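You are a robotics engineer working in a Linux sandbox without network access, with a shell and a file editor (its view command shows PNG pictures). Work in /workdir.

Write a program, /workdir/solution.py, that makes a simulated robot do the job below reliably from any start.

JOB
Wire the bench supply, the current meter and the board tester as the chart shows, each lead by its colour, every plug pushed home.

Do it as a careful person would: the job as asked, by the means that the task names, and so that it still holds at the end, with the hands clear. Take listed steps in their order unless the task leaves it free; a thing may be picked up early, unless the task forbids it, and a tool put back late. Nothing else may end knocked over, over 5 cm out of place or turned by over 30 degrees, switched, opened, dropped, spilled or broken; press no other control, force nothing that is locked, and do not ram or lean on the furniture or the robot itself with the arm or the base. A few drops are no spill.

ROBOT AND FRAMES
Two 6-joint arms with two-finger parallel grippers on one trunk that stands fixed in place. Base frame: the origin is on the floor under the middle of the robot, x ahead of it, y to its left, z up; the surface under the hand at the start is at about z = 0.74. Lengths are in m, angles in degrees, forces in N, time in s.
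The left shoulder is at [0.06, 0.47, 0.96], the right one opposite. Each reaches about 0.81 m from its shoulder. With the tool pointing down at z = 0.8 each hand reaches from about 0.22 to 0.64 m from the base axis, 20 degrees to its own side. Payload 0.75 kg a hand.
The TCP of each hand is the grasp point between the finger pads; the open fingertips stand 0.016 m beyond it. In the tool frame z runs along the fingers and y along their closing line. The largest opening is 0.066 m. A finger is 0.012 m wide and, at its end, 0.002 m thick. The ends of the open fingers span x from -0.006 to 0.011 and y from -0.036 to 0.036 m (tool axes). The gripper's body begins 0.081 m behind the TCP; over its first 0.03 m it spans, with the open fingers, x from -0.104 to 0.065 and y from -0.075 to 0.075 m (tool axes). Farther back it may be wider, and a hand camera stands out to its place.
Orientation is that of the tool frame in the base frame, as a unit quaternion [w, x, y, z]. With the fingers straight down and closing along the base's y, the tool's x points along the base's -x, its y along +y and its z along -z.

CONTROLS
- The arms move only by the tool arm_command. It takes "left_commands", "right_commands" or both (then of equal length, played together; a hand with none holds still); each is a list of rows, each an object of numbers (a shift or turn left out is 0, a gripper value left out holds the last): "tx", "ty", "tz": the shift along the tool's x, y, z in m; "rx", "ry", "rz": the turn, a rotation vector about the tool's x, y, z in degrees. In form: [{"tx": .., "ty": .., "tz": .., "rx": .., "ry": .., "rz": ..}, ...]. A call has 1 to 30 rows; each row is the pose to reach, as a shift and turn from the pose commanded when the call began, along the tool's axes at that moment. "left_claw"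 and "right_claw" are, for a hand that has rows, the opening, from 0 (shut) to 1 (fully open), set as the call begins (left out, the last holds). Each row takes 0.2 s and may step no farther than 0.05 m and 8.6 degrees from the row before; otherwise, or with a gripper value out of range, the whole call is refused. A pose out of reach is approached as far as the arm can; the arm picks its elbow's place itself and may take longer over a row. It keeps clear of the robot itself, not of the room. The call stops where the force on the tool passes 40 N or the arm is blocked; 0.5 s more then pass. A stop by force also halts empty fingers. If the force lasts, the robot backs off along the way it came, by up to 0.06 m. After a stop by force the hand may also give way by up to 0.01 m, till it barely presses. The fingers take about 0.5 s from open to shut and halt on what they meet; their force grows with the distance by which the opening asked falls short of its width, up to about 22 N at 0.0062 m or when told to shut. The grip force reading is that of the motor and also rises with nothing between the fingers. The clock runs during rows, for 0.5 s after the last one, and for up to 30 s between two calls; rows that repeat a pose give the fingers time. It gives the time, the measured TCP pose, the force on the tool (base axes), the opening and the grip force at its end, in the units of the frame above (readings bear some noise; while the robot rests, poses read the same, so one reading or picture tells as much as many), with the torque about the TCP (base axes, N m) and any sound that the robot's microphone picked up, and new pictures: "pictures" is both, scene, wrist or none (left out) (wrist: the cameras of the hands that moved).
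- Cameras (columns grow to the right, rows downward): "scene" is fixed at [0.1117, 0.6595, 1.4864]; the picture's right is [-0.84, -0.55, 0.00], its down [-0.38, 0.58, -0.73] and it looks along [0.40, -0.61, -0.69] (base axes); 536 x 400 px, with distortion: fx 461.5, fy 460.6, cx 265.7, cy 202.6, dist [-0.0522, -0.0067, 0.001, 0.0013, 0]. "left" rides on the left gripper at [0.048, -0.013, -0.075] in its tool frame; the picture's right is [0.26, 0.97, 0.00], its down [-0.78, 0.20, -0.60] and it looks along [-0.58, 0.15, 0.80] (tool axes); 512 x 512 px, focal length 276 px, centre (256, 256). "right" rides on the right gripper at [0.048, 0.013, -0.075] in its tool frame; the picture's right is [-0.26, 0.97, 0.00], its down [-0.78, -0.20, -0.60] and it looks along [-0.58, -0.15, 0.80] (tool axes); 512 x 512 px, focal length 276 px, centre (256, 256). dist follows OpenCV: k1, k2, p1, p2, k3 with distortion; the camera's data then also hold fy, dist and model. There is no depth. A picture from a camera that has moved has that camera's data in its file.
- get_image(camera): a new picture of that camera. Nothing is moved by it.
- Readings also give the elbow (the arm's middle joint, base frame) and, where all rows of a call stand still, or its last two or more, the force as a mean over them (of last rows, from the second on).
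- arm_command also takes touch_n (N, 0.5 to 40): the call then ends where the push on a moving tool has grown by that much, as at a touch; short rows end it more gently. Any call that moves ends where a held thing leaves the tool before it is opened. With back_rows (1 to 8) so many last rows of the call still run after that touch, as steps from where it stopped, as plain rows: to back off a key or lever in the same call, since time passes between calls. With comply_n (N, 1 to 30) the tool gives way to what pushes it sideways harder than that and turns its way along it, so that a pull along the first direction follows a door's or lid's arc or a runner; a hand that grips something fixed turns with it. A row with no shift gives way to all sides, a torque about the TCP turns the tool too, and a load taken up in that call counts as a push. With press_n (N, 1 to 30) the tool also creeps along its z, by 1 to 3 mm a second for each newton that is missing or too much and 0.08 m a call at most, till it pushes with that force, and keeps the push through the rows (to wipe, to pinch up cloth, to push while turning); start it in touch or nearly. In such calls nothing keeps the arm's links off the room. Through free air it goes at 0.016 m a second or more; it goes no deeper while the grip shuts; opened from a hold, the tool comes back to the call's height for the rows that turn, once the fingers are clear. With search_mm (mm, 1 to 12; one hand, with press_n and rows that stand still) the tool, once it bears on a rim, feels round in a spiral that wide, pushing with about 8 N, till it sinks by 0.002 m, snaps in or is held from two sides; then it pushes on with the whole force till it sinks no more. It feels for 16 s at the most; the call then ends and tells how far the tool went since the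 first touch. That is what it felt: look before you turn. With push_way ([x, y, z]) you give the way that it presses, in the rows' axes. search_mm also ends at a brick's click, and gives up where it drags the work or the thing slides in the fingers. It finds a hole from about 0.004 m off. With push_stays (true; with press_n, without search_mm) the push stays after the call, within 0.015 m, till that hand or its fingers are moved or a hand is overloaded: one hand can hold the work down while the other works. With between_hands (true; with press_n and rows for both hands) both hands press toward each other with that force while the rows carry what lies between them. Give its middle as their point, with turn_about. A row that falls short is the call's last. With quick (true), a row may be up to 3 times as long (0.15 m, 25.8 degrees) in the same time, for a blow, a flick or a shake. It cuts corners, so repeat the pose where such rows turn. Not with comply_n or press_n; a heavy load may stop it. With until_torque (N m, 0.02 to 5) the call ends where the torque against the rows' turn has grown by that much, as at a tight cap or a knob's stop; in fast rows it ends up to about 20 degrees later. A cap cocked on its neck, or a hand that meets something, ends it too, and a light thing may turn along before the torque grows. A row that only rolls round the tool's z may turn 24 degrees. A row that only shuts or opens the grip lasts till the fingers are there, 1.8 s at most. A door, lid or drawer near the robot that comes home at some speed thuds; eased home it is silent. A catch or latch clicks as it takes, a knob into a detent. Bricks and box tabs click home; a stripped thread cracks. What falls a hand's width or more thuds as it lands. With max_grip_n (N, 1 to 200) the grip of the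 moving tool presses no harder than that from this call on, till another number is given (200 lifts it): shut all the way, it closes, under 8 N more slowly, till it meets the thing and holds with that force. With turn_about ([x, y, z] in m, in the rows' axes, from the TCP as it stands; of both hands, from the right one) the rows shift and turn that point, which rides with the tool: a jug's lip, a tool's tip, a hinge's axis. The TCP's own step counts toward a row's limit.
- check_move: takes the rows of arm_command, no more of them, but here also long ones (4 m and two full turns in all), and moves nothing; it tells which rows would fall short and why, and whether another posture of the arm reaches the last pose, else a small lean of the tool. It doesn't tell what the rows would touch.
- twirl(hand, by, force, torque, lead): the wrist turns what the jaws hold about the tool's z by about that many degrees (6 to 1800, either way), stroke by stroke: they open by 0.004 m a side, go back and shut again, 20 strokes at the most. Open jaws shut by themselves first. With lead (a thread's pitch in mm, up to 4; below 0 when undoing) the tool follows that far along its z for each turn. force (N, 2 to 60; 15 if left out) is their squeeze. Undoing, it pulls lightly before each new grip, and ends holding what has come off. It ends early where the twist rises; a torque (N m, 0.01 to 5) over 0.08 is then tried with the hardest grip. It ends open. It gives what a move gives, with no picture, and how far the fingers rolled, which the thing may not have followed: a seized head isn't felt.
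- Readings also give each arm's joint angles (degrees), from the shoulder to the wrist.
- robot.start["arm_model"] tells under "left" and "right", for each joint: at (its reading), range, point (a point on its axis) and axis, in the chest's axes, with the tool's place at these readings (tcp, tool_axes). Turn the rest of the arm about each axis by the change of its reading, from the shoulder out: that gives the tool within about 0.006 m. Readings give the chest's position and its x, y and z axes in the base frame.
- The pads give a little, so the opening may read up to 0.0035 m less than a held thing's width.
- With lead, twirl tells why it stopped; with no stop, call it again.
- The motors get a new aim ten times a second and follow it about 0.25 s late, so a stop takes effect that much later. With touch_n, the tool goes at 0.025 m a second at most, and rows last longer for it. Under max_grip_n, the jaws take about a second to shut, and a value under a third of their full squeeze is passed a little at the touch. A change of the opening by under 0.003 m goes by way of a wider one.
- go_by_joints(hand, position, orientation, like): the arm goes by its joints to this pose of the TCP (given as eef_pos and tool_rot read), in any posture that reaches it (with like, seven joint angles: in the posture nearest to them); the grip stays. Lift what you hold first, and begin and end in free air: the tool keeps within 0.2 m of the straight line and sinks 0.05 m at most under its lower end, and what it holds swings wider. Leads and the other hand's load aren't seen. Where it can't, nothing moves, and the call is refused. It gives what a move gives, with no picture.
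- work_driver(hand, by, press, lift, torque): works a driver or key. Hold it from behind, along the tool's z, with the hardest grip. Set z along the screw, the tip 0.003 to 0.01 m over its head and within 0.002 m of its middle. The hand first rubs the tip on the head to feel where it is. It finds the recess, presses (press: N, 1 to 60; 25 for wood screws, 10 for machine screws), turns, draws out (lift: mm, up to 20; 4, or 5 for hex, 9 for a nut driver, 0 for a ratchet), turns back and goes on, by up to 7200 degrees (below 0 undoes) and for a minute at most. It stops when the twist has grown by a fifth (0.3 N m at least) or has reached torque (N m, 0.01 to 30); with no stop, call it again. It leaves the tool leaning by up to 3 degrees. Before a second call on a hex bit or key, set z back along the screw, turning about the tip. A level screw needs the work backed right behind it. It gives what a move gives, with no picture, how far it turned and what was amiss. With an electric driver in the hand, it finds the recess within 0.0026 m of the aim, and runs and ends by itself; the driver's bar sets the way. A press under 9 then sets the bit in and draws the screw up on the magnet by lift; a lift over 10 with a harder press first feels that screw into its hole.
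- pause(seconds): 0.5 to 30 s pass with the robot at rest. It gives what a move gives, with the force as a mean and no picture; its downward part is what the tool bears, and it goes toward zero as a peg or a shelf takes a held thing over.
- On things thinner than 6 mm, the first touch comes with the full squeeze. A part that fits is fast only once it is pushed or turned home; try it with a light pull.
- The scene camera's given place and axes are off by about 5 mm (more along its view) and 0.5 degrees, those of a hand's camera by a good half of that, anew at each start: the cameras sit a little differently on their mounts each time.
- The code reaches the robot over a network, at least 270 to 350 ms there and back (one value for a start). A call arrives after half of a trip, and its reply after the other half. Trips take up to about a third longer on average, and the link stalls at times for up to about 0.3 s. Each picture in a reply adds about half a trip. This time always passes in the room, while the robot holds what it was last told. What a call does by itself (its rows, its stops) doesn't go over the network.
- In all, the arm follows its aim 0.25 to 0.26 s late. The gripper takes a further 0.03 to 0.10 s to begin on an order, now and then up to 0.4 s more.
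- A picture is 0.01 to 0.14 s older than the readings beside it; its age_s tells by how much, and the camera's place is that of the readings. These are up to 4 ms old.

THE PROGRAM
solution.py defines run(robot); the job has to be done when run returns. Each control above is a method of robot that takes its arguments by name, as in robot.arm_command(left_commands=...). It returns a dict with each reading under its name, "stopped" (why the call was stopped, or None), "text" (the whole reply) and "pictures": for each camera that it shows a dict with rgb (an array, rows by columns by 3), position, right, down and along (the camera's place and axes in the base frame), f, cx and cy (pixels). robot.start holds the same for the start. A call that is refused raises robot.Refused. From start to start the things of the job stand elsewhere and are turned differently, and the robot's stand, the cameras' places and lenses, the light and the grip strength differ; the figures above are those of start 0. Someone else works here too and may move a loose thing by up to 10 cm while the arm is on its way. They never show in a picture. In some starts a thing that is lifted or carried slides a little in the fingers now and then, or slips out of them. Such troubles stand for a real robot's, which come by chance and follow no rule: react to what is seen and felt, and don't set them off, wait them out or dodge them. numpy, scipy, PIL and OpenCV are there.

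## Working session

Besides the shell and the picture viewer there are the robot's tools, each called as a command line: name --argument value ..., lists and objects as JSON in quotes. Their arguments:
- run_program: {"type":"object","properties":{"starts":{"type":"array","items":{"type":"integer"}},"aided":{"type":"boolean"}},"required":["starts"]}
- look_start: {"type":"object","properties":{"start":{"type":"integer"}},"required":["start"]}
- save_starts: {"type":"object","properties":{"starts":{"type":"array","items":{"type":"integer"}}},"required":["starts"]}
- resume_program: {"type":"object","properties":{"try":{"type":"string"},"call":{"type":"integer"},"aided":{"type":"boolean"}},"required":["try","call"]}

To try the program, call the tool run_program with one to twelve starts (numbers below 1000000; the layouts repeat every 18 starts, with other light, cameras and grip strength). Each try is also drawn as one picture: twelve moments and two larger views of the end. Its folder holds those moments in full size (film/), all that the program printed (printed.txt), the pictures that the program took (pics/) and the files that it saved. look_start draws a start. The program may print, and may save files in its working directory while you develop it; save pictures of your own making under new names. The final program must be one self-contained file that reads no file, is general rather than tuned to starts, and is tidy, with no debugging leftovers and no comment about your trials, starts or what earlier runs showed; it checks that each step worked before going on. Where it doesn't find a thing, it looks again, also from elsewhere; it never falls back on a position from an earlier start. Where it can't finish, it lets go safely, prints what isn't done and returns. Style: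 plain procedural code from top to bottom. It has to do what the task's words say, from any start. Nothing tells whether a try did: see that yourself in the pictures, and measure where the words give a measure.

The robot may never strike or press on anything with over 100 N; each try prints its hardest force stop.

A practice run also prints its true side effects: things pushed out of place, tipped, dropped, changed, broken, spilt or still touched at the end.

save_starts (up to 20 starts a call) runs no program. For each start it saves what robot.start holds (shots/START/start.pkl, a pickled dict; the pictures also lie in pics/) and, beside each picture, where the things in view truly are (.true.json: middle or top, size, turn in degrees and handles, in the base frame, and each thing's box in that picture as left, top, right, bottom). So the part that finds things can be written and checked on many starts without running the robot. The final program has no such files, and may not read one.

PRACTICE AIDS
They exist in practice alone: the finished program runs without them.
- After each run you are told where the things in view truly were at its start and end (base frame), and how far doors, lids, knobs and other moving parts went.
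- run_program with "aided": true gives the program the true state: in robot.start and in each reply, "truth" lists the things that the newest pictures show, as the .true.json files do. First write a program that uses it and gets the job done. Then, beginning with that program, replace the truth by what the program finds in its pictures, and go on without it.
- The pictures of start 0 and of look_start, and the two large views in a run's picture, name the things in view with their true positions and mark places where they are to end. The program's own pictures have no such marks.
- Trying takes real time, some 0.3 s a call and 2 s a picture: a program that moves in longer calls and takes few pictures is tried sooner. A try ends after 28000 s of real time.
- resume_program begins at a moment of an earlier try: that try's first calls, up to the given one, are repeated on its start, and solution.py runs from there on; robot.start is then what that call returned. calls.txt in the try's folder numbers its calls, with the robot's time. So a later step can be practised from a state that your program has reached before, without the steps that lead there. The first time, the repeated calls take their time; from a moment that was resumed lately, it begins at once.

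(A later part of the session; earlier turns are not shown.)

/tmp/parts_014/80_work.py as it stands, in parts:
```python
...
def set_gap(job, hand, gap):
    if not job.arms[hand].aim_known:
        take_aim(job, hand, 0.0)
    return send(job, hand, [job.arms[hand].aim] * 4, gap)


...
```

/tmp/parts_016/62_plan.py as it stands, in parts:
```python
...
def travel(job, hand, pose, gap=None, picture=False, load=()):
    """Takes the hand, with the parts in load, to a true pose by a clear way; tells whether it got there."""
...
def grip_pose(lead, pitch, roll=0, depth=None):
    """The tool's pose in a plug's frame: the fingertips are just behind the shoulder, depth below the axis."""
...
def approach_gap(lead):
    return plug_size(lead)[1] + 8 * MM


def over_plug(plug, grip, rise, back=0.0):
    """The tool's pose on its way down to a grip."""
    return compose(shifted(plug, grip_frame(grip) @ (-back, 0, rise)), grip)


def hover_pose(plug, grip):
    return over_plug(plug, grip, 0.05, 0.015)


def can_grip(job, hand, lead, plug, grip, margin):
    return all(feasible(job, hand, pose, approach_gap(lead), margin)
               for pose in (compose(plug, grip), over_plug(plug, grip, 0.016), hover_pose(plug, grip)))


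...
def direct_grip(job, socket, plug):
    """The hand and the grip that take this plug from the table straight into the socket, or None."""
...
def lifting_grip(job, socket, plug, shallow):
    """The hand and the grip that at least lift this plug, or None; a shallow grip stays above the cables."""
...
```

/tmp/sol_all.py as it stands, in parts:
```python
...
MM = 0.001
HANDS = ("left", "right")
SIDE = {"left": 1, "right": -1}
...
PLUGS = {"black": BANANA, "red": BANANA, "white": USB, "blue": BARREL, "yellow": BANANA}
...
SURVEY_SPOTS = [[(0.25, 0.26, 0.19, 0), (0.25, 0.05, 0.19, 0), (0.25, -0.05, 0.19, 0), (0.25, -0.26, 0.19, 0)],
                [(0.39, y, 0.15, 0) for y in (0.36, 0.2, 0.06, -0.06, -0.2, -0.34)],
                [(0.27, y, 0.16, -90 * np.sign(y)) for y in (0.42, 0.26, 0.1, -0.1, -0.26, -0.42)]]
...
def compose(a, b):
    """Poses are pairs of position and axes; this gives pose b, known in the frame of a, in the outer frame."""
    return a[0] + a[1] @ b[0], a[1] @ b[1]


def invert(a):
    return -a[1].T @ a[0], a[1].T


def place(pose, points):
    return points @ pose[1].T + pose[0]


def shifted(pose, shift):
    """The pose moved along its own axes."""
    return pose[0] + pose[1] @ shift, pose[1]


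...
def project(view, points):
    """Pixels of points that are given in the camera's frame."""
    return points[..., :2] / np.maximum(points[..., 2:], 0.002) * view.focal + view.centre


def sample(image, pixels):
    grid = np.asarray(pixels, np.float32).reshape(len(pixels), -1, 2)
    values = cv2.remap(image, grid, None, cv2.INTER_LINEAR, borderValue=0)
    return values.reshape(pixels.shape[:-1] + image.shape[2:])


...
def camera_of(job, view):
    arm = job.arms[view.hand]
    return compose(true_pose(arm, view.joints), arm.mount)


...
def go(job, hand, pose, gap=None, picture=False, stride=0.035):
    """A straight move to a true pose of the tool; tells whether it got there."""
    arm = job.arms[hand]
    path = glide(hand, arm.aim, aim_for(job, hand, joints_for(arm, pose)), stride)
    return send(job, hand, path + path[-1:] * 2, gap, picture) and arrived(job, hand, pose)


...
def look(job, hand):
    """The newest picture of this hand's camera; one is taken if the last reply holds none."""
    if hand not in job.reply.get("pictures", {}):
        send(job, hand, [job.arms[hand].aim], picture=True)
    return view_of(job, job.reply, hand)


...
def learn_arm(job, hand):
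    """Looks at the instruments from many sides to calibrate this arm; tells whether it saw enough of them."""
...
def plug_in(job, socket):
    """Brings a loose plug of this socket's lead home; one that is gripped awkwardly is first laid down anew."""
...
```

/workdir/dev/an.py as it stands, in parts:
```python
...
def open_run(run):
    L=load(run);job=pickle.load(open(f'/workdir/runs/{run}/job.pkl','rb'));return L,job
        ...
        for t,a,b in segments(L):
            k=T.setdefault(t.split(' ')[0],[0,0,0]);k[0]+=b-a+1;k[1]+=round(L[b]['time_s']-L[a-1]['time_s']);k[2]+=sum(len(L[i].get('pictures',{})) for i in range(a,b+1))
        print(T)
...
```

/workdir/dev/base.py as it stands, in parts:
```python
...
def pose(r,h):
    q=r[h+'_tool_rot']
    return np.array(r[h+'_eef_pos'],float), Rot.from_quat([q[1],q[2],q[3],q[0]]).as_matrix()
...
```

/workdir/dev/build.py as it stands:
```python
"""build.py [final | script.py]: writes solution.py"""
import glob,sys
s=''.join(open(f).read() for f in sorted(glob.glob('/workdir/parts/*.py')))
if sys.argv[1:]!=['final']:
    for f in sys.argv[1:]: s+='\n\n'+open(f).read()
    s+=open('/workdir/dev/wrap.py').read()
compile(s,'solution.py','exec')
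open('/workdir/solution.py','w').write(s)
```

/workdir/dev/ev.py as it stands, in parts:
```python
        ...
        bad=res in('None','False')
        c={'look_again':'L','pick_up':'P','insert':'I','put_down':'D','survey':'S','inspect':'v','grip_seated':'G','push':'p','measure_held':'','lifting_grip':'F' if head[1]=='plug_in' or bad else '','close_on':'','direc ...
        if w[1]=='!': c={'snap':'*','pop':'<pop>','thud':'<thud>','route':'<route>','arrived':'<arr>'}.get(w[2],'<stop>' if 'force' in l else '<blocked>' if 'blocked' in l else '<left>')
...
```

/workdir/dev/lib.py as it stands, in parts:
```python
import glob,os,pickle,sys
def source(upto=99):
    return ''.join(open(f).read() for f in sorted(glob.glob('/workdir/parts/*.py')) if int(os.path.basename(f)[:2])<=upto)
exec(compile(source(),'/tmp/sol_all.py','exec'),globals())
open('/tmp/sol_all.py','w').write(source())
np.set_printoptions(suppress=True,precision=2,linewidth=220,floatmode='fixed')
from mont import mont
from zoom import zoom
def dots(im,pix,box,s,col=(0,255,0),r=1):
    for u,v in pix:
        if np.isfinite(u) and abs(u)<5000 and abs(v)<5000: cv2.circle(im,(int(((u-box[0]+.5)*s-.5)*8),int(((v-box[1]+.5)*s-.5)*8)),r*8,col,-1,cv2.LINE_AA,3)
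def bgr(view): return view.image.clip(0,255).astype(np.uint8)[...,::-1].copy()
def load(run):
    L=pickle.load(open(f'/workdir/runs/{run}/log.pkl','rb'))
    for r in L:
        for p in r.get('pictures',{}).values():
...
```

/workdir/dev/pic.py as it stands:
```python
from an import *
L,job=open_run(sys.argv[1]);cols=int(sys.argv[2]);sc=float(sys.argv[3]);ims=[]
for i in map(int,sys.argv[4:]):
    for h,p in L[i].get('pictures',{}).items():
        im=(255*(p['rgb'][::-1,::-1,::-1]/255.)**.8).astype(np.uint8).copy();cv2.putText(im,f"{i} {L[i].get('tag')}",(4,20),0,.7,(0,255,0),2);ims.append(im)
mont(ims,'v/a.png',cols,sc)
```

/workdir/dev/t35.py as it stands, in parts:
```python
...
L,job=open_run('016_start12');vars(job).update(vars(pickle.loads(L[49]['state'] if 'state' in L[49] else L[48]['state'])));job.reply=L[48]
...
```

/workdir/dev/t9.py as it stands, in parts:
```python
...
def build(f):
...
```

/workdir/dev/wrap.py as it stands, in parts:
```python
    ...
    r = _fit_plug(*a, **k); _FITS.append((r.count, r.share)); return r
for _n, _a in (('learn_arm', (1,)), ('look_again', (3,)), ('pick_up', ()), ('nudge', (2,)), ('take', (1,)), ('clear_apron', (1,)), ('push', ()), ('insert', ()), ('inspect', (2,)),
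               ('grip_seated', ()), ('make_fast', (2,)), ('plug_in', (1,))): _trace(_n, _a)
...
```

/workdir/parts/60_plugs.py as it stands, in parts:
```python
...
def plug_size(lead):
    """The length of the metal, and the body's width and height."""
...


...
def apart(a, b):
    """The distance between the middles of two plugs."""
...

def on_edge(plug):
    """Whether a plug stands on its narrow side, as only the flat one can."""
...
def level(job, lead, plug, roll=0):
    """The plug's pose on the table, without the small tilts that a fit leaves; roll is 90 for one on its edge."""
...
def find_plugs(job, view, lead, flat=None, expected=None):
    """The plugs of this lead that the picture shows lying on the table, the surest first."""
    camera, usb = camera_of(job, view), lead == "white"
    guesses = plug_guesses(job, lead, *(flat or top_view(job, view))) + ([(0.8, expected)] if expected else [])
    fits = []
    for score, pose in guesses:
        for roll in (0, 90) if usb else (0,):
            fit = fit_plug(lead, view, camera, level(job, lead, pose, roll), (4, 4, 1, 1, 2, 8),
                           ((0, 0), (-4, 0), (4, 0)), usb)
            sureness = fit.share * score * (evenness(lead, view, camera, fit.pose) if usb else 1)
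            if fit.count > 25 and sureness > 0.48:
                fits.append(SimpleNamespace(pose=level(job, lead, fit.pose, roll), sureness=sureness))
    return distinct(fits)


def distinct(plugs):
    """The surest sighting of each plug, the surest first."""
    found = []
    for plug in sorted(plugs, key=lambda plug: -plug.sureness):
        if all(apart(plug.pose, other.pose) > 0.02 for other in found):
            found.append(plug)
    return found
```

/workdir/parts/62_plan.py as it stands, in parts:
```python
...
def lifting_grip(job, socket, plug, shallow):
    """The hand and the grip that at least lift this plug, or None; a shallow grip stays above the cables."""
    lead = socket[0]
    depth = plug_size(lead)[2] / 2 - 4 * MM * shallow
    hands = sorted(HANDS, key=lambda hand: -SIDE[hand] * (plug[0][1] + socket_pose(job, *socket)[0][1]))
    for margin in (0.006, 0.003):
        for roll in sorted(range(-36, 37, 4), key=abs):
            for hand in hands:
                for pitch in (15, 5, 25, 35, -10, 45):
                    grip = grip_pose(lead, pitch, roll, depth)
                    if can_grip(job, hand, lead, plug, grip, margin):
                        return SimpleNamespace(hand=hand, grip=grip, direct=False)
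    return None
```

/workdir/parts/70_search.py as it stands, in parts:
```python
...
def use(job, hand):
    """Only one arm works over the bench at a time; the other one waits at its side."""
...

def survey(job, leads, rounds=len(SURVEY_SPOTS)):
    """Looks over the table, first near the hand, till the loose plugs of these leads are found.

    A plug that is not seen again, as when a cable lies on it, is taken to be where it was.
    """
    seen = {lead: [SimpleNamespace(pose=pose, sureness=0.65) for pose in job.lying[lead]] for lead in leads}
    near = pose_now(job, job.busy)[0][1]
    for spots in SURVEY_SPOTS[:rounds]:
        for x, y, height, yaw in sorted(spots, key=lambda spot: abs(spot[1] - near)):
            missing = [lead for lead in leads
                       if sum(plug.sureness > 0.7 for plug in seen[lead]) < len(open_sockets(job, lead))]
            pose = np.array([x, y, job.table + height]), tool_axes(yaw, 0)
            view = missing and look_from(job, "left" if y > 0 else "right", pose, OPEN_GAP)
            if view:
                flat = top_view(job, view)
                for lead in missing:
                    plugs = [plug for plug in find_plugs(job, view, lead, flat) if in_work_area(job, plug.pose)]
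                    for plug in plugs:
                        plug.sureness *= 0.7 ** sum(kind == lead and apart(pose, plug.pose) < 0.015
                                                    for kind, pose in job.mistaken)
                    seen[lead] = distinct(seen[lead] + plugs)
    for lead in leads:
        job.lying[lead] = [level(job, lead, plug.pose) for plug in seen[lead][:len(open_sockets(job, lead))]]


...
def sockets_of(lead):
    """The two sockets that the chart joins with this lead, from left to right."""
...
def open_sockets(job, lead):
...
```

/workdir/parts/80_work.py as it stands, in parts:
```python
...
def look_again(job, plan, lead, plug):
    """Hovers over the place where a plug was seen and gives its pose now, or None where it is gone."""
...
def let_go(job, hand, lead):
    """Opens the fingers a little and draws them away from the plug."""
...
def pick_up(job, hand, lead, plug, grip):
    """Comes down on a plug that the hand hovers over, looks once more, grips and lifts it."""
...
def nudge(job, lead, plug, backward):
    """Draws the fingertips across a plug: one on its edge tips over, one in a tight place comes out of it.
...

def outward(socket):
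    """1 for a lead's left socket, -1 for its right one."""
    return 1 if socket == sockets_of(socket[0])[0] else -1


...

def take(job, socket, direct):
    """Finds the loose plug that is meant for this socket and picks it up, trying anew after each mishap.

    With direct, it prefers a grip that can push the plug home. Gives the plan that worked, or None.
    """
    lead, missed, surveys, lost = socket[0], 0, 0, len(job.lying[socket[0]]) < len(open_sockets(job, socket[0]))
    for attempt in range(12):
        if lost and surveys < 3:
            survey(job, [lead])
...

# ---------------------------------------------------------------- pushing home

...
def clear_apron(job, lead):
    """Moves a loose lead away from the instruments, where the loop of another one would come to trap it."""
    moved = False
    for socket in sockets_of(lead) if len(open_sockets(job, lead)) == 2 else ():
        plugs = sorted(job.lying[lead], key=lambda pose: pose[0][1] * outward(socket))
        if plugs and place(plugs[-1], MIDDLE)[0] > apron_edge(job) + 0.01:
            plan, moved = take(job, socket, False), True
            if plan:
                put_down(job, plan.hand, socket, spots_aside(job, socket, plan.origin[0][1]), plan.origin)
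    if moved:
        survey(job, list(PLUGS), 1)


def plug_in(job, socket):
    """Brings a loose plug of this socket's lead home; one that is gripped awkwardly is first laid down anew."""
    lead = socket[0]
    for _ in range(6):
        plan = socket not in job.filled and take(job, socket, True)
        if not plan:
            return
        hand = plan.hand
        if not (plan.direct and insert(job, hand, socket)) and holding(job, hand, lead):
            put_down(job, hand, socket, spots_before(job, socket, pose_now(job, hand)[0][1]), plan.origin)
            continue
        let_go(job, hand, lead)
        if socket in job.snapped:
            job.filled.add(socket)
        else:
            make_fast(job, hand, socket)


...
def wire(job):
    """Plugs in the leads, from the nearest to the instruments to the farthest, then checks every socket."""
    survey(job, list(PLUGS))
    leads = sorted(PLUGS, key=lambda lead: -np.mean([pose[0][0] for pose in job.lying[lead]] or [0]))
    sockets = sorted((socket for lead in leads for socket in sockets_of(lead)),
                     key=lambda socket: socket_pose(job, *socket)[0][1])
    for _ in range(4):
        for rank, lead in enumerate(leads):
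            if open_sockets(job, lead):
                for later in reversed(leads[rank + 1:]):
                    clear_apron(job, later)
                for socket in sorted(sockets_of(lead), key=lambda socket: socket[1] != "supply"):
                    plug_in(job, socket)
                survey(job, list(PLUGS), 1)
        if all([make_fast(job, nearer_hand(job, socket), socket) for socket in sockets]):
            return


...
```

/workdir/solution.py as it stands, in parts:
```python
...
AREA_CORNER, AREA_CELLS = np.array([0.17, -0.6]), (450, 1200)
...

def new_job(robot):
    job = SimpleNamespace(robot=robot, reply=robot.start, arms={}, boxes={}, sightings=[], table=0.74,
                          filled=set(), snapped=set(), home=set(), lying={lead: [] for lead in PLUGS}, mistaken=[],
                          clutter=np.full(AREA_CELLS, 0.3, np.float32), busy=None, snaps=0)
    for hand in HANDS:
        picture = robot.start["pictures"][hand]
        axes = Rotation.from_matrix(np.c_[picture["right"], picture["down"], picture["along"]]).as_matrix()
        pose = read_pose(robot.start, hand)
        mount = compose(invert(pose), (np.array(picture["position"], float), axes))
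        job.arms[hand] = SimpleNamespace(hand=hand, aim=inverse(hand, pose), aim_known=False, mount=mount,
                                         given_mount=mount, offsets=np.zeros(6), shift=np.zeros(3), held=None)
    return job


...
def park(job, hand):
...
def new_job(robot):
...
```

View /workdir/v/a.png

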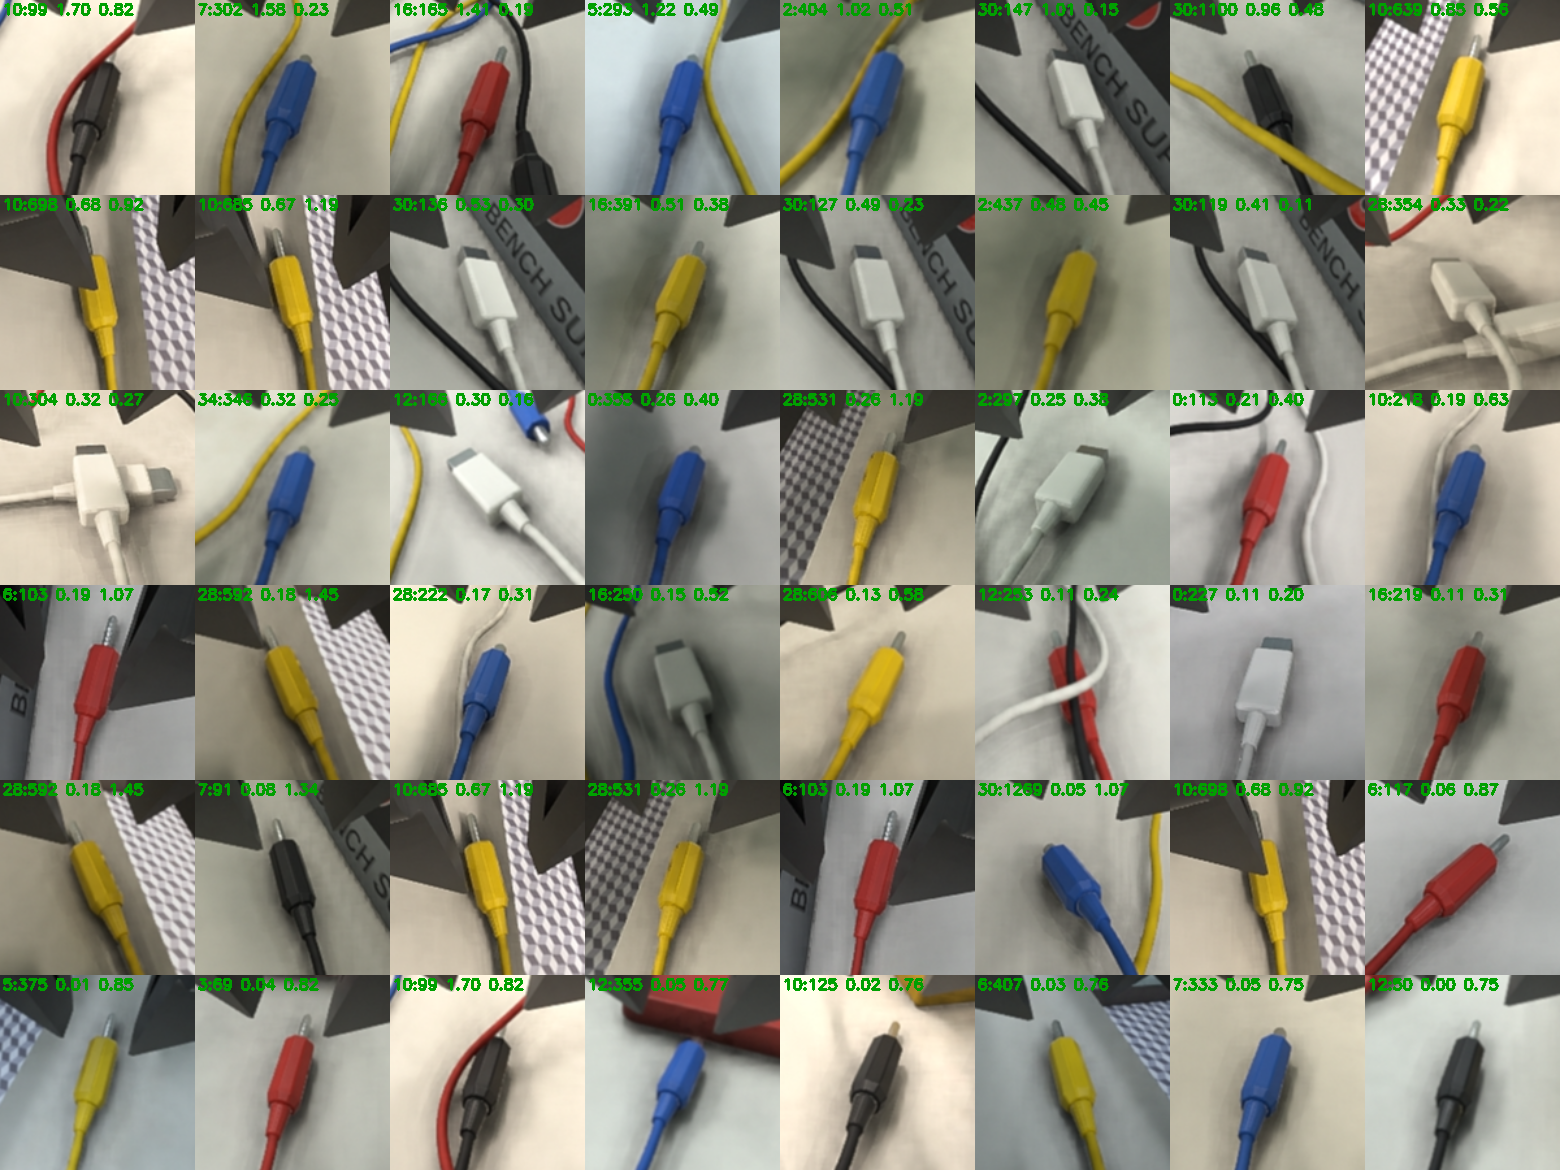

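```bash
cd /workdir; cp -r parts /tmp/parts_017b; python3 - <<'E'
def sub(p,a,b):
    s=open(p).read();assert s.count(a)==1,(p,a,s.count(a));open(p,'w').write(s.replace(a,b))
sub('parts/60_plugs.py','''def distinct(plugs):''','''def cable_beside(job, view, lead, plug):
    """Whether a cable runs along a plug: beside a lone plug the table only gets lighter, out of its shadow."""
    _, width, height = plug_size(lead)
    lines = np.array([[(x * MM, side * (width / 2 + y * MM), 2 * MM - height / 2) for y in np.arange(1.5, 9, 0.5)]
                      for side in (-1, 1) for x in range(-19, -4)])
    pixels = project(view, place(compose(invert(camera_of(job, view)), plug), lines))
    shade = np.log(cv2.blur(sample(view.image, pixels), (2, 3)) + 8)
    dips = (np.maximum.accumulate(shade, axis=1) - shade).max(axis=(1, 2)) * (sample(view.clear, pixels).min(axis=1) > 1)
    return np.percentile(dips.reshape(2, -1), 60, axis=1).max() > 0.13


def distinct(plugs):''')
sub('parts/62_plan.py','''    lead = socket[0]
    depth = plug_size(lead)[2] / 2 - 4 * MM * shallow
    hands''','''    lead = socket[0]
    hands''')
sub('parts/62_plan.py','''        for roll in sorted(range(-36, 37, 4), key=abs):
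            for hand in hands:''','''        for roll in sorted(range(-36, 37, 4), key=abs):
            depth = plug_size(lead)[2] / 2 - shallow * np.interp(abs(roll), (12, 24), (5.5, 2)) * MM
            for hand in hands:''')
sub('parts/70_search.py','''def survey(job, leads, rounds=len(SURVEY_SPOTS)):
    """Looks over the table, first near the hand, till the loose plugs of these leads are found.

''','''def survey(job, leads, needed):
    """Looks over the table for the loose plugs of these leads, and on from elsewhere for those of the needed ones.

''')
sub('parts/70_search.py','''    for spots in SURVEY_SPOTS[:rounds]:''','''    for spots, wanted in zip(SURVEY_SPOTS, (leads, needed, needed)):''')
sub('parts/70_search.py','''missing = [lead for lead in leads
''','''missing = [lead for lead in wanted
''')
W='parts/80_work.py'
sub(W,'''def outward(socket):''','''def tow(job, lead, plug):
    """Pulls a plug into the open by its cable; gives the pose at which it should lie then, or None."""
    pull = np.array([np.clip(0.33 - plug[0][0], -0.07, 0.07), 0, 0])
    for back in np.arange(0.03, 0.1, 0.01):
        stub = shifted(level(job, lead, plug), (-back, 0, 0))
        for hand in sorted(HANDS, key=lambda hand: -SIDE[hand] * stub[0][1]):
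            for grip in [grip_pose(lead, pitch, roll) for roll in (0, -12, 12) for pitch in (15, 30, 45, 0)]:
                goal = stub[0] + pull, stub[1]
                if all(can_grip(job, hand, lead, pose, grip, 0.002) for pose in (stub, goal)):
                    use(job, hand)
                    if travel(job, hand, hover_pose(stub, grip), approach_gap(lead)):
                        if go(job, hand, over_plug(stub, grip, -2 * MM), stride=0.008) and set_gap(job, hand, 0.0):
                            go(job, hand, over_plug(goal, grip, 6 * MM), stride=0.008)
                        let_go(job, hand, lead)
                    return level(job, lead, (plug[0] + pull, plug[1]))
    return None


def outward(socket):''')
s=open(W).read()
a=s.index('def take(');b=s.index('# ---------------------------------------------------------------- pushing home')
s=s[:a]+'''def take(job, socket, direct, wary):
    """Finds the loose plug that is meant for this socket and picks it up, trying anew after each mishap.

    With direct, it prefers a grip that can push the plug home. With wary, it takes a shallow one where a deep one
    might pinch another cable. Gives the plan that worked, or None.
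    """
    lead, missed, surveys, hemmed = socket[0], 0, 0, False
    lost = len(job.lying[lead]) < len(open_sockets(job, lead))
    for attempt in range(14):
        if lost and surveys < 3:
            survey(job, [lead], [lead])
            surveys, lost = surveys + 1, False
        lying = job.lying[lead]
        if not lying:
            return None
        lying.sort(key=lambda pose: pose[0][1] * outward(socket))
        believed, shallow = lying.pop(), hemmed != (missed % 3 == 2)
        plan = not on_edge(believed) and (direct and not shallow and direct_grip(job, socket, believed)
                                          or lifting_grip(job, socket, believed, shallow))
        if plan:
            plug = look_again(job, plan, lead, believed)
        else:
            plug = attempt < 8 and nudge(job, lead, believed, attempt % 4 > 1) or tow(job, lead, believed)
        if not plug:
            job.mistaken.append((lead, believed))
            lost = True
            continue
        lost = any(apart(pose, plug) < 0.02 for pose in lying)
        lying[:] = [pose for pose in lying if apart(pose, plug) > 0.02] + [plug]
        if lost or not plan or on_edge(plug) or apart(plug, believed) > 0.015:
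            continue
        if wary and cable_beside(job, look(job, plan.hand), lead, plug):
            wary, hemmed = False, True
            continue
        if can_grip(job, plan.hand, lead, plug, plan.grip, 0.002):
            if pick_up(job, plan.hand, lead, plug, plan.grip):
                plan.origin = lying.pop()
                return plan
            let_go(job, plan.hand, lead)
        missed += 1
    return None


'''+s[b:]
open(W,'w').write(s)
sub(W,'take(job, socket, False), True','take(job, socket, False, True), True')
sub(W,'''    moved = False
    for socket in sockets_of(lead) if''','''    moved = False
    for socket in sockets_of(lead) if''')
sub(W,'''    if moved:
        survey(job, list(PLUGS), 1)''','''    if moved:
        survey(job, list(PLUGS), [])''')
sub(W,'''    for _ in range(6):
        plan = socket not in job.filled and take(job, socket, True)''','''    for attempt in range(7):
        plan = socket not in job.filled and take(job, socket, True, attempt < 2)''')
sub(W,'''    survey(job, list(PLUGS))
    leads =''','''    survey(job, list(PLUGS), list(PLUGS))
    leads =''')
sub(W,'''                survey(job, list(PLUGS), 1)
        if all(''','''                survey(job, list(PLUGS), leads[rank + 1:rank + 2])
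        if all(''')
sub('dev/wrap.py',"('nudge', (2,)),","('nudge', (2,)), ('tow', (2,)), ('cable_beside', ()),")
sub('dev/ev.py',"'nudge':'N',","'nudge':'N','tow':'T','cable_beside':'' if bad else 'H',")
E
awk 'length>120{print FILENAME": "FNR}' parts/*.py; cat dev/t35.py
```

```text
parts/60_plugs.py: 202
"""offline smoke test of the spot and nudge planners"""
import sys; sys.path.insert(0,'dev')
import lib,time
from an import *
from t12 import *
L,job=open_run('016_start12');vars(job).update(vars(pickle.loads(L[49]['state'] if 'state' in L[49] else L[48]['state'])));job.reply=L[48]
G=lib.__dict__
G['use']=lambda *a:None;G['travel']=lambda j,h,p,g=None:print('  travel',h,p[0],round(heading(-p[1])),round(np.degrees(np.arcsin(p[1][0,2])))) or True;G['go']=lambda j,h,p,**k:print('    go',p[0]*1000)
for x,y,h,r in ((.471,-.19,-82,0),(.48,-.19,-90,0),(.48,.1,90,0),(.41,0,7,90),(.3,.2,90,90),(.19,.1,90,0),(.45,-.3,-120,90)):
    p=level(job,'white' if r else 'black',shifted((np.array([x,y,0]),about_z(h)),-MIDDLE),r);t=time.time()
    print(x,y,h,r);q=nudge(job,'white' if r else 'black',p,False);print('  ->',q and q[0],round(time.time()-t,1))
job.arms['left'].held=invert(grip_pose('red',15));job.reply=dict(job.reply,left_finger_gap=.011)
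S=spots_aside(job,('red','meter'),.21);print(len(S),sum(bool(laying_pose(job,'left','red',p)) for c,p in S),[round(p[0][0],3) for c,p in S if abs(p[0][1]-.234)<.016 and direct_grip(job,('red','meter'),p)])
```

```bash
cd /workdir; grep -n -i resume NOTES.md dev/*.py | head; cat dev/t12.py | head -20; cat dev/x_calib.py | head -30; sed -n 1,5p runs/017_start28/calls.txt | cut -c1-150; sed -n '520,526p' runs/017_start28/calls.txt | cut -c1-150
```

```text
import sys; sys.path.insert(0,'dev')
from lib import *
import json
def truth(s):
    T={}
    for f in glob.glob(f'/workdir/shots/{s%18}/pics/*.true.json'):
        for t in json.load(open(f))['things']:
            if 'plug' in t['name']: T[(t['name'].split()[0],)+tuple(t['centre'][:2])]=t
    return [(k[0],np.array(t['centre']),t['yaw']) for k,t in sorted(T.items())]
if __name__=='__main__':
  C={}
  for s in (0,4,10):
    job=pickle.load(open(f'/tmp/job_013_start{s}.pkl','rb'))
    for v in job.V:
        cam=camera_of(job,v)
        for n,c,yaw in truth(s):
            P=place(invert(cam),c[None]);px=project(v,P)[0]
            if P[0,2]>.03 and (px>70).all() and (px<440).all() and sample(v.clear,px[None])[0]>30:
                box=(int(px[0])-70,int(px[1])-50,int(px[0])+70,int(px[1])+50)
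                C.setdefault(n,[]).append((P[0,2],zoom(bgr(v),box,2.6,.8,0)[::-1,::-1]))
def run(robot):
    job=new_job(robot)
    for h in HANDS:
        take_aim(job,h,0.0)
        go(job,h,(np.array([.28,.38*SIDE[h],1.0]),tool_axes(0,0)),OPEN_GAP)
    for h in HANDS:
        s=SIDE[h];arm=job.arms[h];V=[]
        for x,y,z,yaw,pitch in ((.36,.16,.93,10,35),(.38,.02,.92,-5,35)):
            go(job,h,(np.array([x,y*s,z]),tool_axes(yaw*s,pitch)),picture=True);V.append(look(job,h))
        print(h,calibrate_mount(arm,V))
        for v in V: sight_boxes(job,v);calibrate(job)
        print({n:(b[0]*1000).round(1).tolist() for n,b in job.boxes.items()})
        own='meter' if s>0 else 'tester'
        for name,dy,back,up,yaw,pitch,roll in ((own,.03,.07,.02,0,30,0),(own,-.03,.05,.0,0,30,0),(own,0,.07,.06,0,0,0),(own,0,.08,.05,50,20,0),(own,0,.08,.05,-50,30,0),(own,0,.09,.02,0,20,20),(own,0,.15,.02,0,35,0),(own,0,.10,.08,-75,10,0),
              ('supply',.06,.07,.02,0,30,0),('supply',.02,.05,.0,0,30,0),('supply',.0,.08,.02,-45,30,0),('supply',.06,.12,.06,30,10,0),('supply',.04,.1,.03,0,20,-20),('supply',.0,.16,.03,0,35,0),('supply',.05,.12,.10,-75,20,0)):
            if name not in job.boxes: continue
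            R=tool_axes(yaw*s,pitch,roll*s)
            p=job.boxes[name][0]+[0,dy*s,up]-about_z(yaw*s)[:,0]*back
            p[0]=min(p[0],job.boxes[name][0][0]-(.05 if yaw==0 else .075))
            for _ in range(8):
                if joints_for(arm,(p,R))[2]>36: break
                p=p+[-.005,.01*s,0]
            q=joints_for(arm,(p,R));path=glide(h,arm.aim,q)
            if not all(reachable(k) for k in path): print('skip',name,yaw,pitch,q.round());continue
            go(job,h,(p,R),picture=True);sight_boxes(job,look(job,h));calibrate(job)
        go(job,h,(np.array([.33,.2*s,.95]),tool_axes(0,0)))
        for x,y,z,yaw in ((.33,.2,.93,-90),(.27,.25,1.0,-120),(.40,.1,.88,-130)):
            robot.tag='platform';go(job,h,(np.array([x,y*s,z]),tool_axes(yaw*s,10)),picture=True)
        robot.tag=''
        go(job,h,(np.array([.28,.38*s,1.0]),tool_axes(0,0)))
1 0.9 s go_by_joints
2 4.7 s arm_command
3 5.7 s go_by_joints
4 9.0 s arm_command
5 13.5 s arm_command
520 1414.2 s arm_command
521 1419.8 s arm_command
522 1426.0 s arm_command
523 1430.9 s arm_command
524 1435.1 s arm_command
525 1440.1 s arm_command
526 1444.0 s arm_command
```

```bash
cd /workdir; python3 - <<'E'
def sub(p,a,b):
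    s=open(p).read();assert s.count(a)==1,(p,a,s.count(a));open(p,'w').write(s.replace(a,b))
sub('parts/60_plugs.py','''    dips = (np.maximum.accumulate(shade, axis=1) - shade).max(axis=(1, 2)) * (sample(view.clear, pixels).min(axis=1) > 1)
''','''    dips = (np.maximum.accumulate(shade, axis=1) - shade).max(axis=(1, 2))
    dips *= sample(view.clear, pixels).min(axis=1) > 1
''')
E
cat > dev/resume.py <<'E'
"""resume.py RUN CALL 'code': builds a solution.py that runs code from the state at that call (one with a picture)"""
from an import *
import base64,zlib,subprocess
run,i=sys.argv[1],int(sys.argv[2]);L,job=open_run(run);vars(job).update(vars(pickle.loads(L[i]['state'])))
for h in HANDS: job.arms[h].aim=L[i]['aim'][h]
job.busy=list(L[i]['pictures'])[0];job.home=set();job.clutter=None;job.sightings=job.sightings[:60]
def plain(x):
    if isinstance(x,np.ndarray): return f'np.array({x.tolist()})'
    if isinstance(x,SimpleNamespace): return 'SimpleNamespace('+','.join(f'{k}={plain(v)}' for k,v in vars(x).items())+')'
    if isinstance(x,dict): return '{'+','.join(f'{k!r}:{plain(v)}' for k,v in x.items())+'}'
    if isinstance(x,list): return '['+','.join(map(plain,x))+']'
    if isinstance(x,tuple): return '('+','.join(map(plain,x))+',)'
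    return repr(x.item() if isinstance(x,np.generic) else x)
open('/tmp/resume_script.py','w').write(f'''def new_job(robot):
    job={plain(job)}
    job.robot,job.reply,job.clutter=robot,robot.start,np.full(AREA_CELLS,0.3,np.float32)
    return job
def run(robot):
    job=new_job(robot)
    {sys.argv[3]}
    park(job,job.busy)
''')
subprocess.run(['python3','dev/build.py','/tmp/resume_script.py'])
E
python3 dev/resume.py 017_start28 523 "job.mistaken=[];job.lying['white']=[];plug_in(job,('white','tester'))"; cp solution.py /tmp/s.py; python3 -c "
exec(open('/tmp/s.py').read());print('ok')"
```

```text
ok
```

resume_program --try "017_start28" --call 523

```text
start 28: the program ran to its end; ended at 1474 s after 29 calls; force stops 2, the hardest at 47 N; side effects: none; picture: runs/018_start28/film.png
truly, at the start (base frame, m): yellow patch lead middle [0.209, 0.108, 0.742]; yellow patch plug middle [0.208, 0.341, 0.746], turned 0.0 degrees; blue patch lead middle [0.319, 0.114, 0.743]; blue patch plug middle [0.328, 0.284, 0.746], turned -8.0 degrees; blue patch plug middle [0.28, -0.051, 0.746], turned -8.0 degrees; white patch lead middle [0.287, -0.035, 0.742]; white patch plug middle [0.304, 0.133, 0.744], turned -6.0 degrees; white patch plug middle [0.27, -0.203, 0.744], turned -6.0 degrees; red patch lead middle [0.405, 0.063, 0.743]; red patch plug middle [0.399, 0.235, 0.746], turned -1.0 degrees; red patch plug middle [0.435, -0.106, 0.746], turned 15.0 degrees; black patch lead middle [0.406, -0.038, 0.744]; black patch plug middle [0.422, 0.134, 0.746], turned -2.0 degrees; black patch plug middle [0.387, -0.209, 0.746], turned -6.0 degrees; black spacer middle [0.299, -0.403, 0.757], turned -90.0 degrees; red toe clamp middle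 [0.345, -0.406, 0.757], turned -90.0 degrees
truly, at the end (base frame, m): yellow patch lead middle [0.209, 0.108, 0.742]; yellow patch plug middle [0.208, 0.341, 0.746], turned 0.0 degrees; blue patch lead middle [0.323, 0.11, 0.743]; blue patch plug middle [0.328, 0.282, 0.746], turned -8.0 degrees; blue patch plug middle [0.296, -0.06, 0.747], turned -13.0 degrees; white patch lead middle [0.369, -0.16, 0.76]; white patch plug middle [0.289, -0.011, 0.744], turned 29.0 degrees; white patch plug middle [0.475, -0.27, 0.784], turned 90.0 degrees; red patch lead middle [0.392, 0.108, 0.768]; red patch plug middle [0.473, 0.205, 0.783], turned -91.0 degrees; red patch plug middle [0.474, 0.014, 0.784], turned 90.0 degrees; black patch lead middle [0.396, -0.126, 0.769]; black patch plug middle [0.474, -0.03, 0.784], turned -90.0 degrees; black patch plug middle [0.479, -0.225, 0.784], turned 90.0 degrees; reel spindle middle [0.275, -0.445, 0.776], turned -90.0 degrees; black spacer middle [0.299, -0.403, 0.757], turned -90.0 degrees
snapped 8 calls 30 cpu 3
```

```bash
cd /workdir; cat > dev/x_tow.py <<'E'
def run(robot):
    job = new_job(robot)
    for hand in HANDS:
        park(job, hand)
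    for hand in HANDS: learn_arm(job, hand)
    survey(job, list(PLUGS), list(PLUGS))
    plug_in(job, ("blue", "supply"))
    survey(job, list(PLUGS), [])
    for lead in ("red", "white", "black"):
        tow(job, lead, min(job.lying[lead], key=lambda p: p[0][1]))
        job.lying[lead] = []
        survey(job, [lead], [])
    park(job, job.busy)
E
python3 dev/build.py dev/x_tow.py
```

```text
(no output)
```

run_program --starts '[10,12]'

```text
start 10: the program ran to its end; ended at 362 s after 107 calls; force stops 0; side effects: none; picture: runs/019_start10/film.png
truly, at the start (base frame, m): yellow patch lead middle [0.209, 0.108, 0.742]; yellow patch plug middle [0.208, 0.341, 0.746], turned 0.0 degrees; yellow patch plug middle [0.21, -0.127, 0.746], turned 0.0 degrees; blue patch lead middle [0.319, 0.114, 0.743]; blue patch plug middle [0.328, 0.284, 0.746], turned -8.0 degrees; blue patch plug middle [0.28, -0.051, 0.746], turned -8.0 degrees; white patch lead middle [0.287, -0.035, 0.742]; white patch plug middle [0.304, 0.133, 0.744], turned -6.0 degrees; white patch plug middle [0.27, -0.203, 0.744], turned -6.0 degrees; red patch lead middle [0.405, 0.063, 0.743]; red patch plug middle [0.399, 0.235, 0.746], turned -1.0 degrees; red patch plug middle [0.435, -0.106, 0.746], turned 15.0 degrees; black patch lead middle [0.406, -0.038, 0.744]; black patch plug middle [0.422, 0.134, 0.746], turned -2.0 degrees; black patch plug middle [0.387, -0.209, 0.746], turned -6.0 degrees; scrap tray middle [0.385, 0.4, 0.749], turned -90.0 degrees
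truly, at the end (base frame, m): yellow patch lead middle [0.209, 0.108, 0.742]; yellow patch plug middle [0.208, 0.341, 0.746], turned 0.0 degrees; yellow patch plug middle [0.21, -0.127, 0.746], turned 0.0 degrees; blue patch lead middle [0.37, 0.163, 0.757]; blue patch plug middle [0.321, 0.324, 0.746], turned -3.0 degrees; blue patch plug middle [0.476, 0.058, 0.784], turned 90.0 degrees; white patch lead middle [0.308, -0.035, 0.743]; white patch plug middle [0.304, 0.133, 0.744], turned -3.0 degrees; white patch plug middle [0.309, -0.204, 0.744], turned -1.0 degrees; red patch lead middle [0.377, 0.063, 0.743]; red patch plug middle [0.399, 0.234, 0.746], turned -2.0 degrees; red patch plug middle [0.363, -0.108, 0.746], turned 4.0 degrees; black patch lead middle [0.356, -0.04, 0.745]; black patch plug middle [0.326, -0.209, 0.746], turned -2.0 degrees; reel spindle middle [0.275, -0.445, 0.776], turned -90.0 degrees; black spacer middle [0.299, -0.403, 0.757], turned -90.0 degrees
snapped 1 calls 108 cpu 36

start 12: the program ran to its end; ended at 438 s after 122 calls; force stops 0; side effects: none; picture: runs/019_start12/film.png
truly, at the start (base frame, m): yellow patch lead middle [0.284, 0.012, 0.742]; yellow patch plug middle [0.306, 0.245, 0.746], turned -5.0 degrees; yellow patch plug middle [0.262, -0.221, 0.746], turned -5.0 degrees; blue patch lead middle [0.352, 0.141, 0.743]; blue patch plug middle [0.356, 0.31, 0.746], turned -2.0 degrees; blue patch plug middle [0.347, -0.028, 0.746], turned -2.0 degrees; white patch lead middle [0.436, -0.164, 0.743]; white patch plug middle [0.455, 0.003, 0.746], turned -6.0 degrees; white patch plug middle [0.417, -0.332, 0.744], turned -7.0 degrees; red patch lead middle [0.372, 0.032,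 0.743]; red patch plug middle [0.386, 0.204, 0.746], turned -4.0 degrees; red patch plug middle [0.359, -0.139, 0.746], turned -4.0 degrees; black patch lead middle [0.45, -0.012, 0.743]; black patch plug middle [0.437, 0.159, 0.746], turned 0.0 degrees; black patch plug middle [0.471, -0.183, 0.746], turned 7.0 degrees; scrap tray middle [0.385, 0.4, 0.749], turned -90.0 degrees
truly, at the end (base frame, m): yellow patch lead middle [0.284, 0.012, 0.742]; yellow patch plug middle [0.306, 0.245, 0.746], turned -6.0 degrees; yellow patch plug middle [0.262, -0.221, 0.746], turned -5.0 degrees; blue patch lead middle [0.376, 0.16, 0.755]; blue patch plug middle [0.356, 0.321, 0.746], turned -6.0 degrees; blue patch plug middle [0.476, 0.058, 0.784], turned 90.0 degrees; white patch lead middle [0.387, -0.172, 0.744]; white patch plug middle [0.45, -0.018, 0.747], turned -33.0 degrees; white patch plug middle [0.345, -0.334, 0.744], turned -15.0 degrees; red patch lead middle [0.363, 0.03, 0.743]; red patch plug middle [0.385, 0.201, 0.746], turned -4.0 degrees; red patch plug middle [0.334, -0.141, 0.746], turned -8.0 degrees; black patch lead middle [0.433, -0.019, 0.743]; black patch plug middle [0.437, 0.151, 0.746], turned 8.0 degrees; black patch plug middle [0.396, -0.186, 0.746], turned -11.0 degrees; reel spindle middle [0.275, -0.445, 0.776], turned -90.0 degrees
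snapped 1 calls 123 cpu 44
```

```bash
cd /workdir; python3 dev/ev.py 019_start10 26 200 | cut -c1-200;  python3 dev/ev.py 019_start12 26 200 | cut -c1-200
```

```text
26 survey [black red white blue yellow] -> None  [(385.7,-222.2 h-96) (423.4,142.3 h87)] [(400.6,243.8 h89) (438.8,-118.9 h-76)] [(268.9,-219.2 h-95)
31 plug_in blue-supply
31   take blue-supply -> left p30 r0 direct
31     direct_grip  -> left p30 r0 direct
31     look_again (279.1,-67.4 h-98) -> (278.6,-67.9 h-98) 121/0.98 123/0.39 121/0.98 121/0.98
32     cable_beside  -> False
32     pick_up  -> True 135/0.69
39       close_on  -> True  gap 11.1 off [2.  2.9 3.5]
41   insert  -> True
44     measure_held  -> True 82/0.94 [ 0.1  0.2 -0. ] [ 0.4 -3.4 -0.3]
45     measure_held  -> True 82/0.96 [ 0.2 -0.  -0. ] [-0.  -0.6 -0.3]
45     push  -> 11.2
57       ! snap
62 survey [black red white blue yellow] -> None  [(385.2,-222.9 h-96) (422.7,142.5 h88)] [(439.3,-119.1 h-75) (400.3,243.7 h89)] [(269.4,-219.4 h-93)
69 tow (439.3,-119.1 h-75) -> (369.3,-119.1 h-75)
75 survey [red] -> None  [(364.2,-122.0 h-86) (400.7,243.5 h88)]
82 tow (269.4,-219.4 h-93) -> (330.0,-219.4 h-93)
90 survey [white] -> None  [(306.0,145.5 h87)]
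95 tow (385.2,-222.9 h-96) -> (330.0,-222.9 h-96)
102 survey [black] -> None  [(417.7,130.2 h65)]
26 survey [black red white blue yellow] -> None  [(468.8,-196.2 h-83) (433.5,168.4 h90)] [(354.3,-152.1 h-94) (384.1,213.6 h86)] [(411.5,-348.5 h-98)
49 plug_in blue-supply
49   take blue-supply -> left p30 r0 direct
49     direct_grip  -> left p30 r0 direct
49     look_again (343.5,-44.6 h-91) -> (343.6,-45.8 h-91) 120/0.97 118/0.79 120/0.97
50     cable_beside  -> False
50     pick_up  -> True 136/0.83
57       close_on  -> True  gap 10.9 off [ 1.7 -0.3  0.4]
59   insert  -> True
62     measure_held  -> True 65/0.88 [ 1.4  0.2 -0.5] [ 1.   1.1 -0.2]
63     measure_held  -> True 65/0.87 [ 0.5  0.  -0.2] [ 0.4 -1.4 -0.2]
63     push  -> 11.2
76       ! snap
81 survey [black red white blue yellow] -> None  [(468.4,-196.4 h-83) (433.8,168.9 h90)] [(354.0,-152.3 h-94) (384.5,213.7 h86)] [(410.6,-349.0 h-96)
88 tow (354.0,-152.3 h-94) -> (330.0,-152.3 h-94)
94 survey [red] -> None  [(328.6,-153.3 h-98) (384.1,210.6 h86)]
99 tow (410.6,-349.0 h-96) -> (340.6,-349.0 h-96)
106 survey [white] -> None  [(336.4,-349.2 h-106) (461.0,-4.2 h69)]
111 tow (468.4,-196.4 h-83) -> (398.4,-196.4 h-83)
118 survey [black] -> None  [(389.8,-200.5 h-101) (432.5,159.8 h98)]
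```

```bash
cd /workdir; python3 dev/t42.py 019_start10 019_start12 | head -3; python3 dev/pic.py 019_start10 4 0.9 31 37 90 91 93 94 102 103 104 105 106; cat dev/t33.py
```

```text
[] []
"""t33.py RUN lead x y calls...: top view and likeness round a place"""
from an import *
L,job=open_run(sys.argv[1]);lead=sys.argv[2];ims=[];P=np.array([float(sys.argv[3]),float(sys.argv[4])])
for i in map(int,sys.argv[5:]):
    r=L[i]
    if not r.get('pictures'): continue
    vars(job).update(vars(pickle.loads(r['state'])))
    v=view_of(job,r,hand_of(r));im,valid,o=top_view(job,v);cam=camera_of(job,v)
    c=np.round((P-o)/MM).astype(int)+80
    if not (80<c[1]<880 and valid[c[0]-80,c[1]-80]): continue
    G=[(round(s,2),(p[0][:2]/MM).round(),round(heading(p[1]))) for s,p in plug_guesses(job,lead,im,valid,o) if np.linalg.norm(p[0][:2]-P)<.04]
    F=[(round(f.sureness,2),(f.pose[0][:2]/MM).round(),round(heading(f.pose[1])),round(f.pose[1][2,1])) for f in find_plugs(job,v,lead,(im,valid,o))]
    print(i,G,'F',F)
    cut=lambda a:cv2.resize(np.pad(a,((80,80),(80,80),(0,0)))[c[0]-60:c[0]+35,c[1]-40:c[1]+40][::-1,::-1],None,fx=2.4,fy=2.4,interpolation=cv2.INTER_NEAREST)
    a=cut((im[...,::-1]*200*valid[...,None]).clip(0,255).astype(np.uint8));cv2.putText(a,str(i),(2,14),0,.5,(0,255,0))
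    ims+=[a,cut(np.dstack([likeness(lead,im,valid)*255]*3).astype(np.uint8))]
mont(ims,'v/a.png',8)Traceback (most recent call last):
  File "/workdir/dev/t42.py", line 33, in <module>
    mont([o[1] for o in A[:32]+B[:16]],'v/a.png',8,1)
    ~~~~^^^^^^^^^^^^^^^^^^^^^^^^^^^^^^^^^^^^^^^^^^^^^
  File "/workdir/dev/mont.py", line 9, in mont
    h=max(i.shape[0] for i in ims);w=max(i.shape[1] for i in ims)
ValueError: max() iterable argument is empty
```

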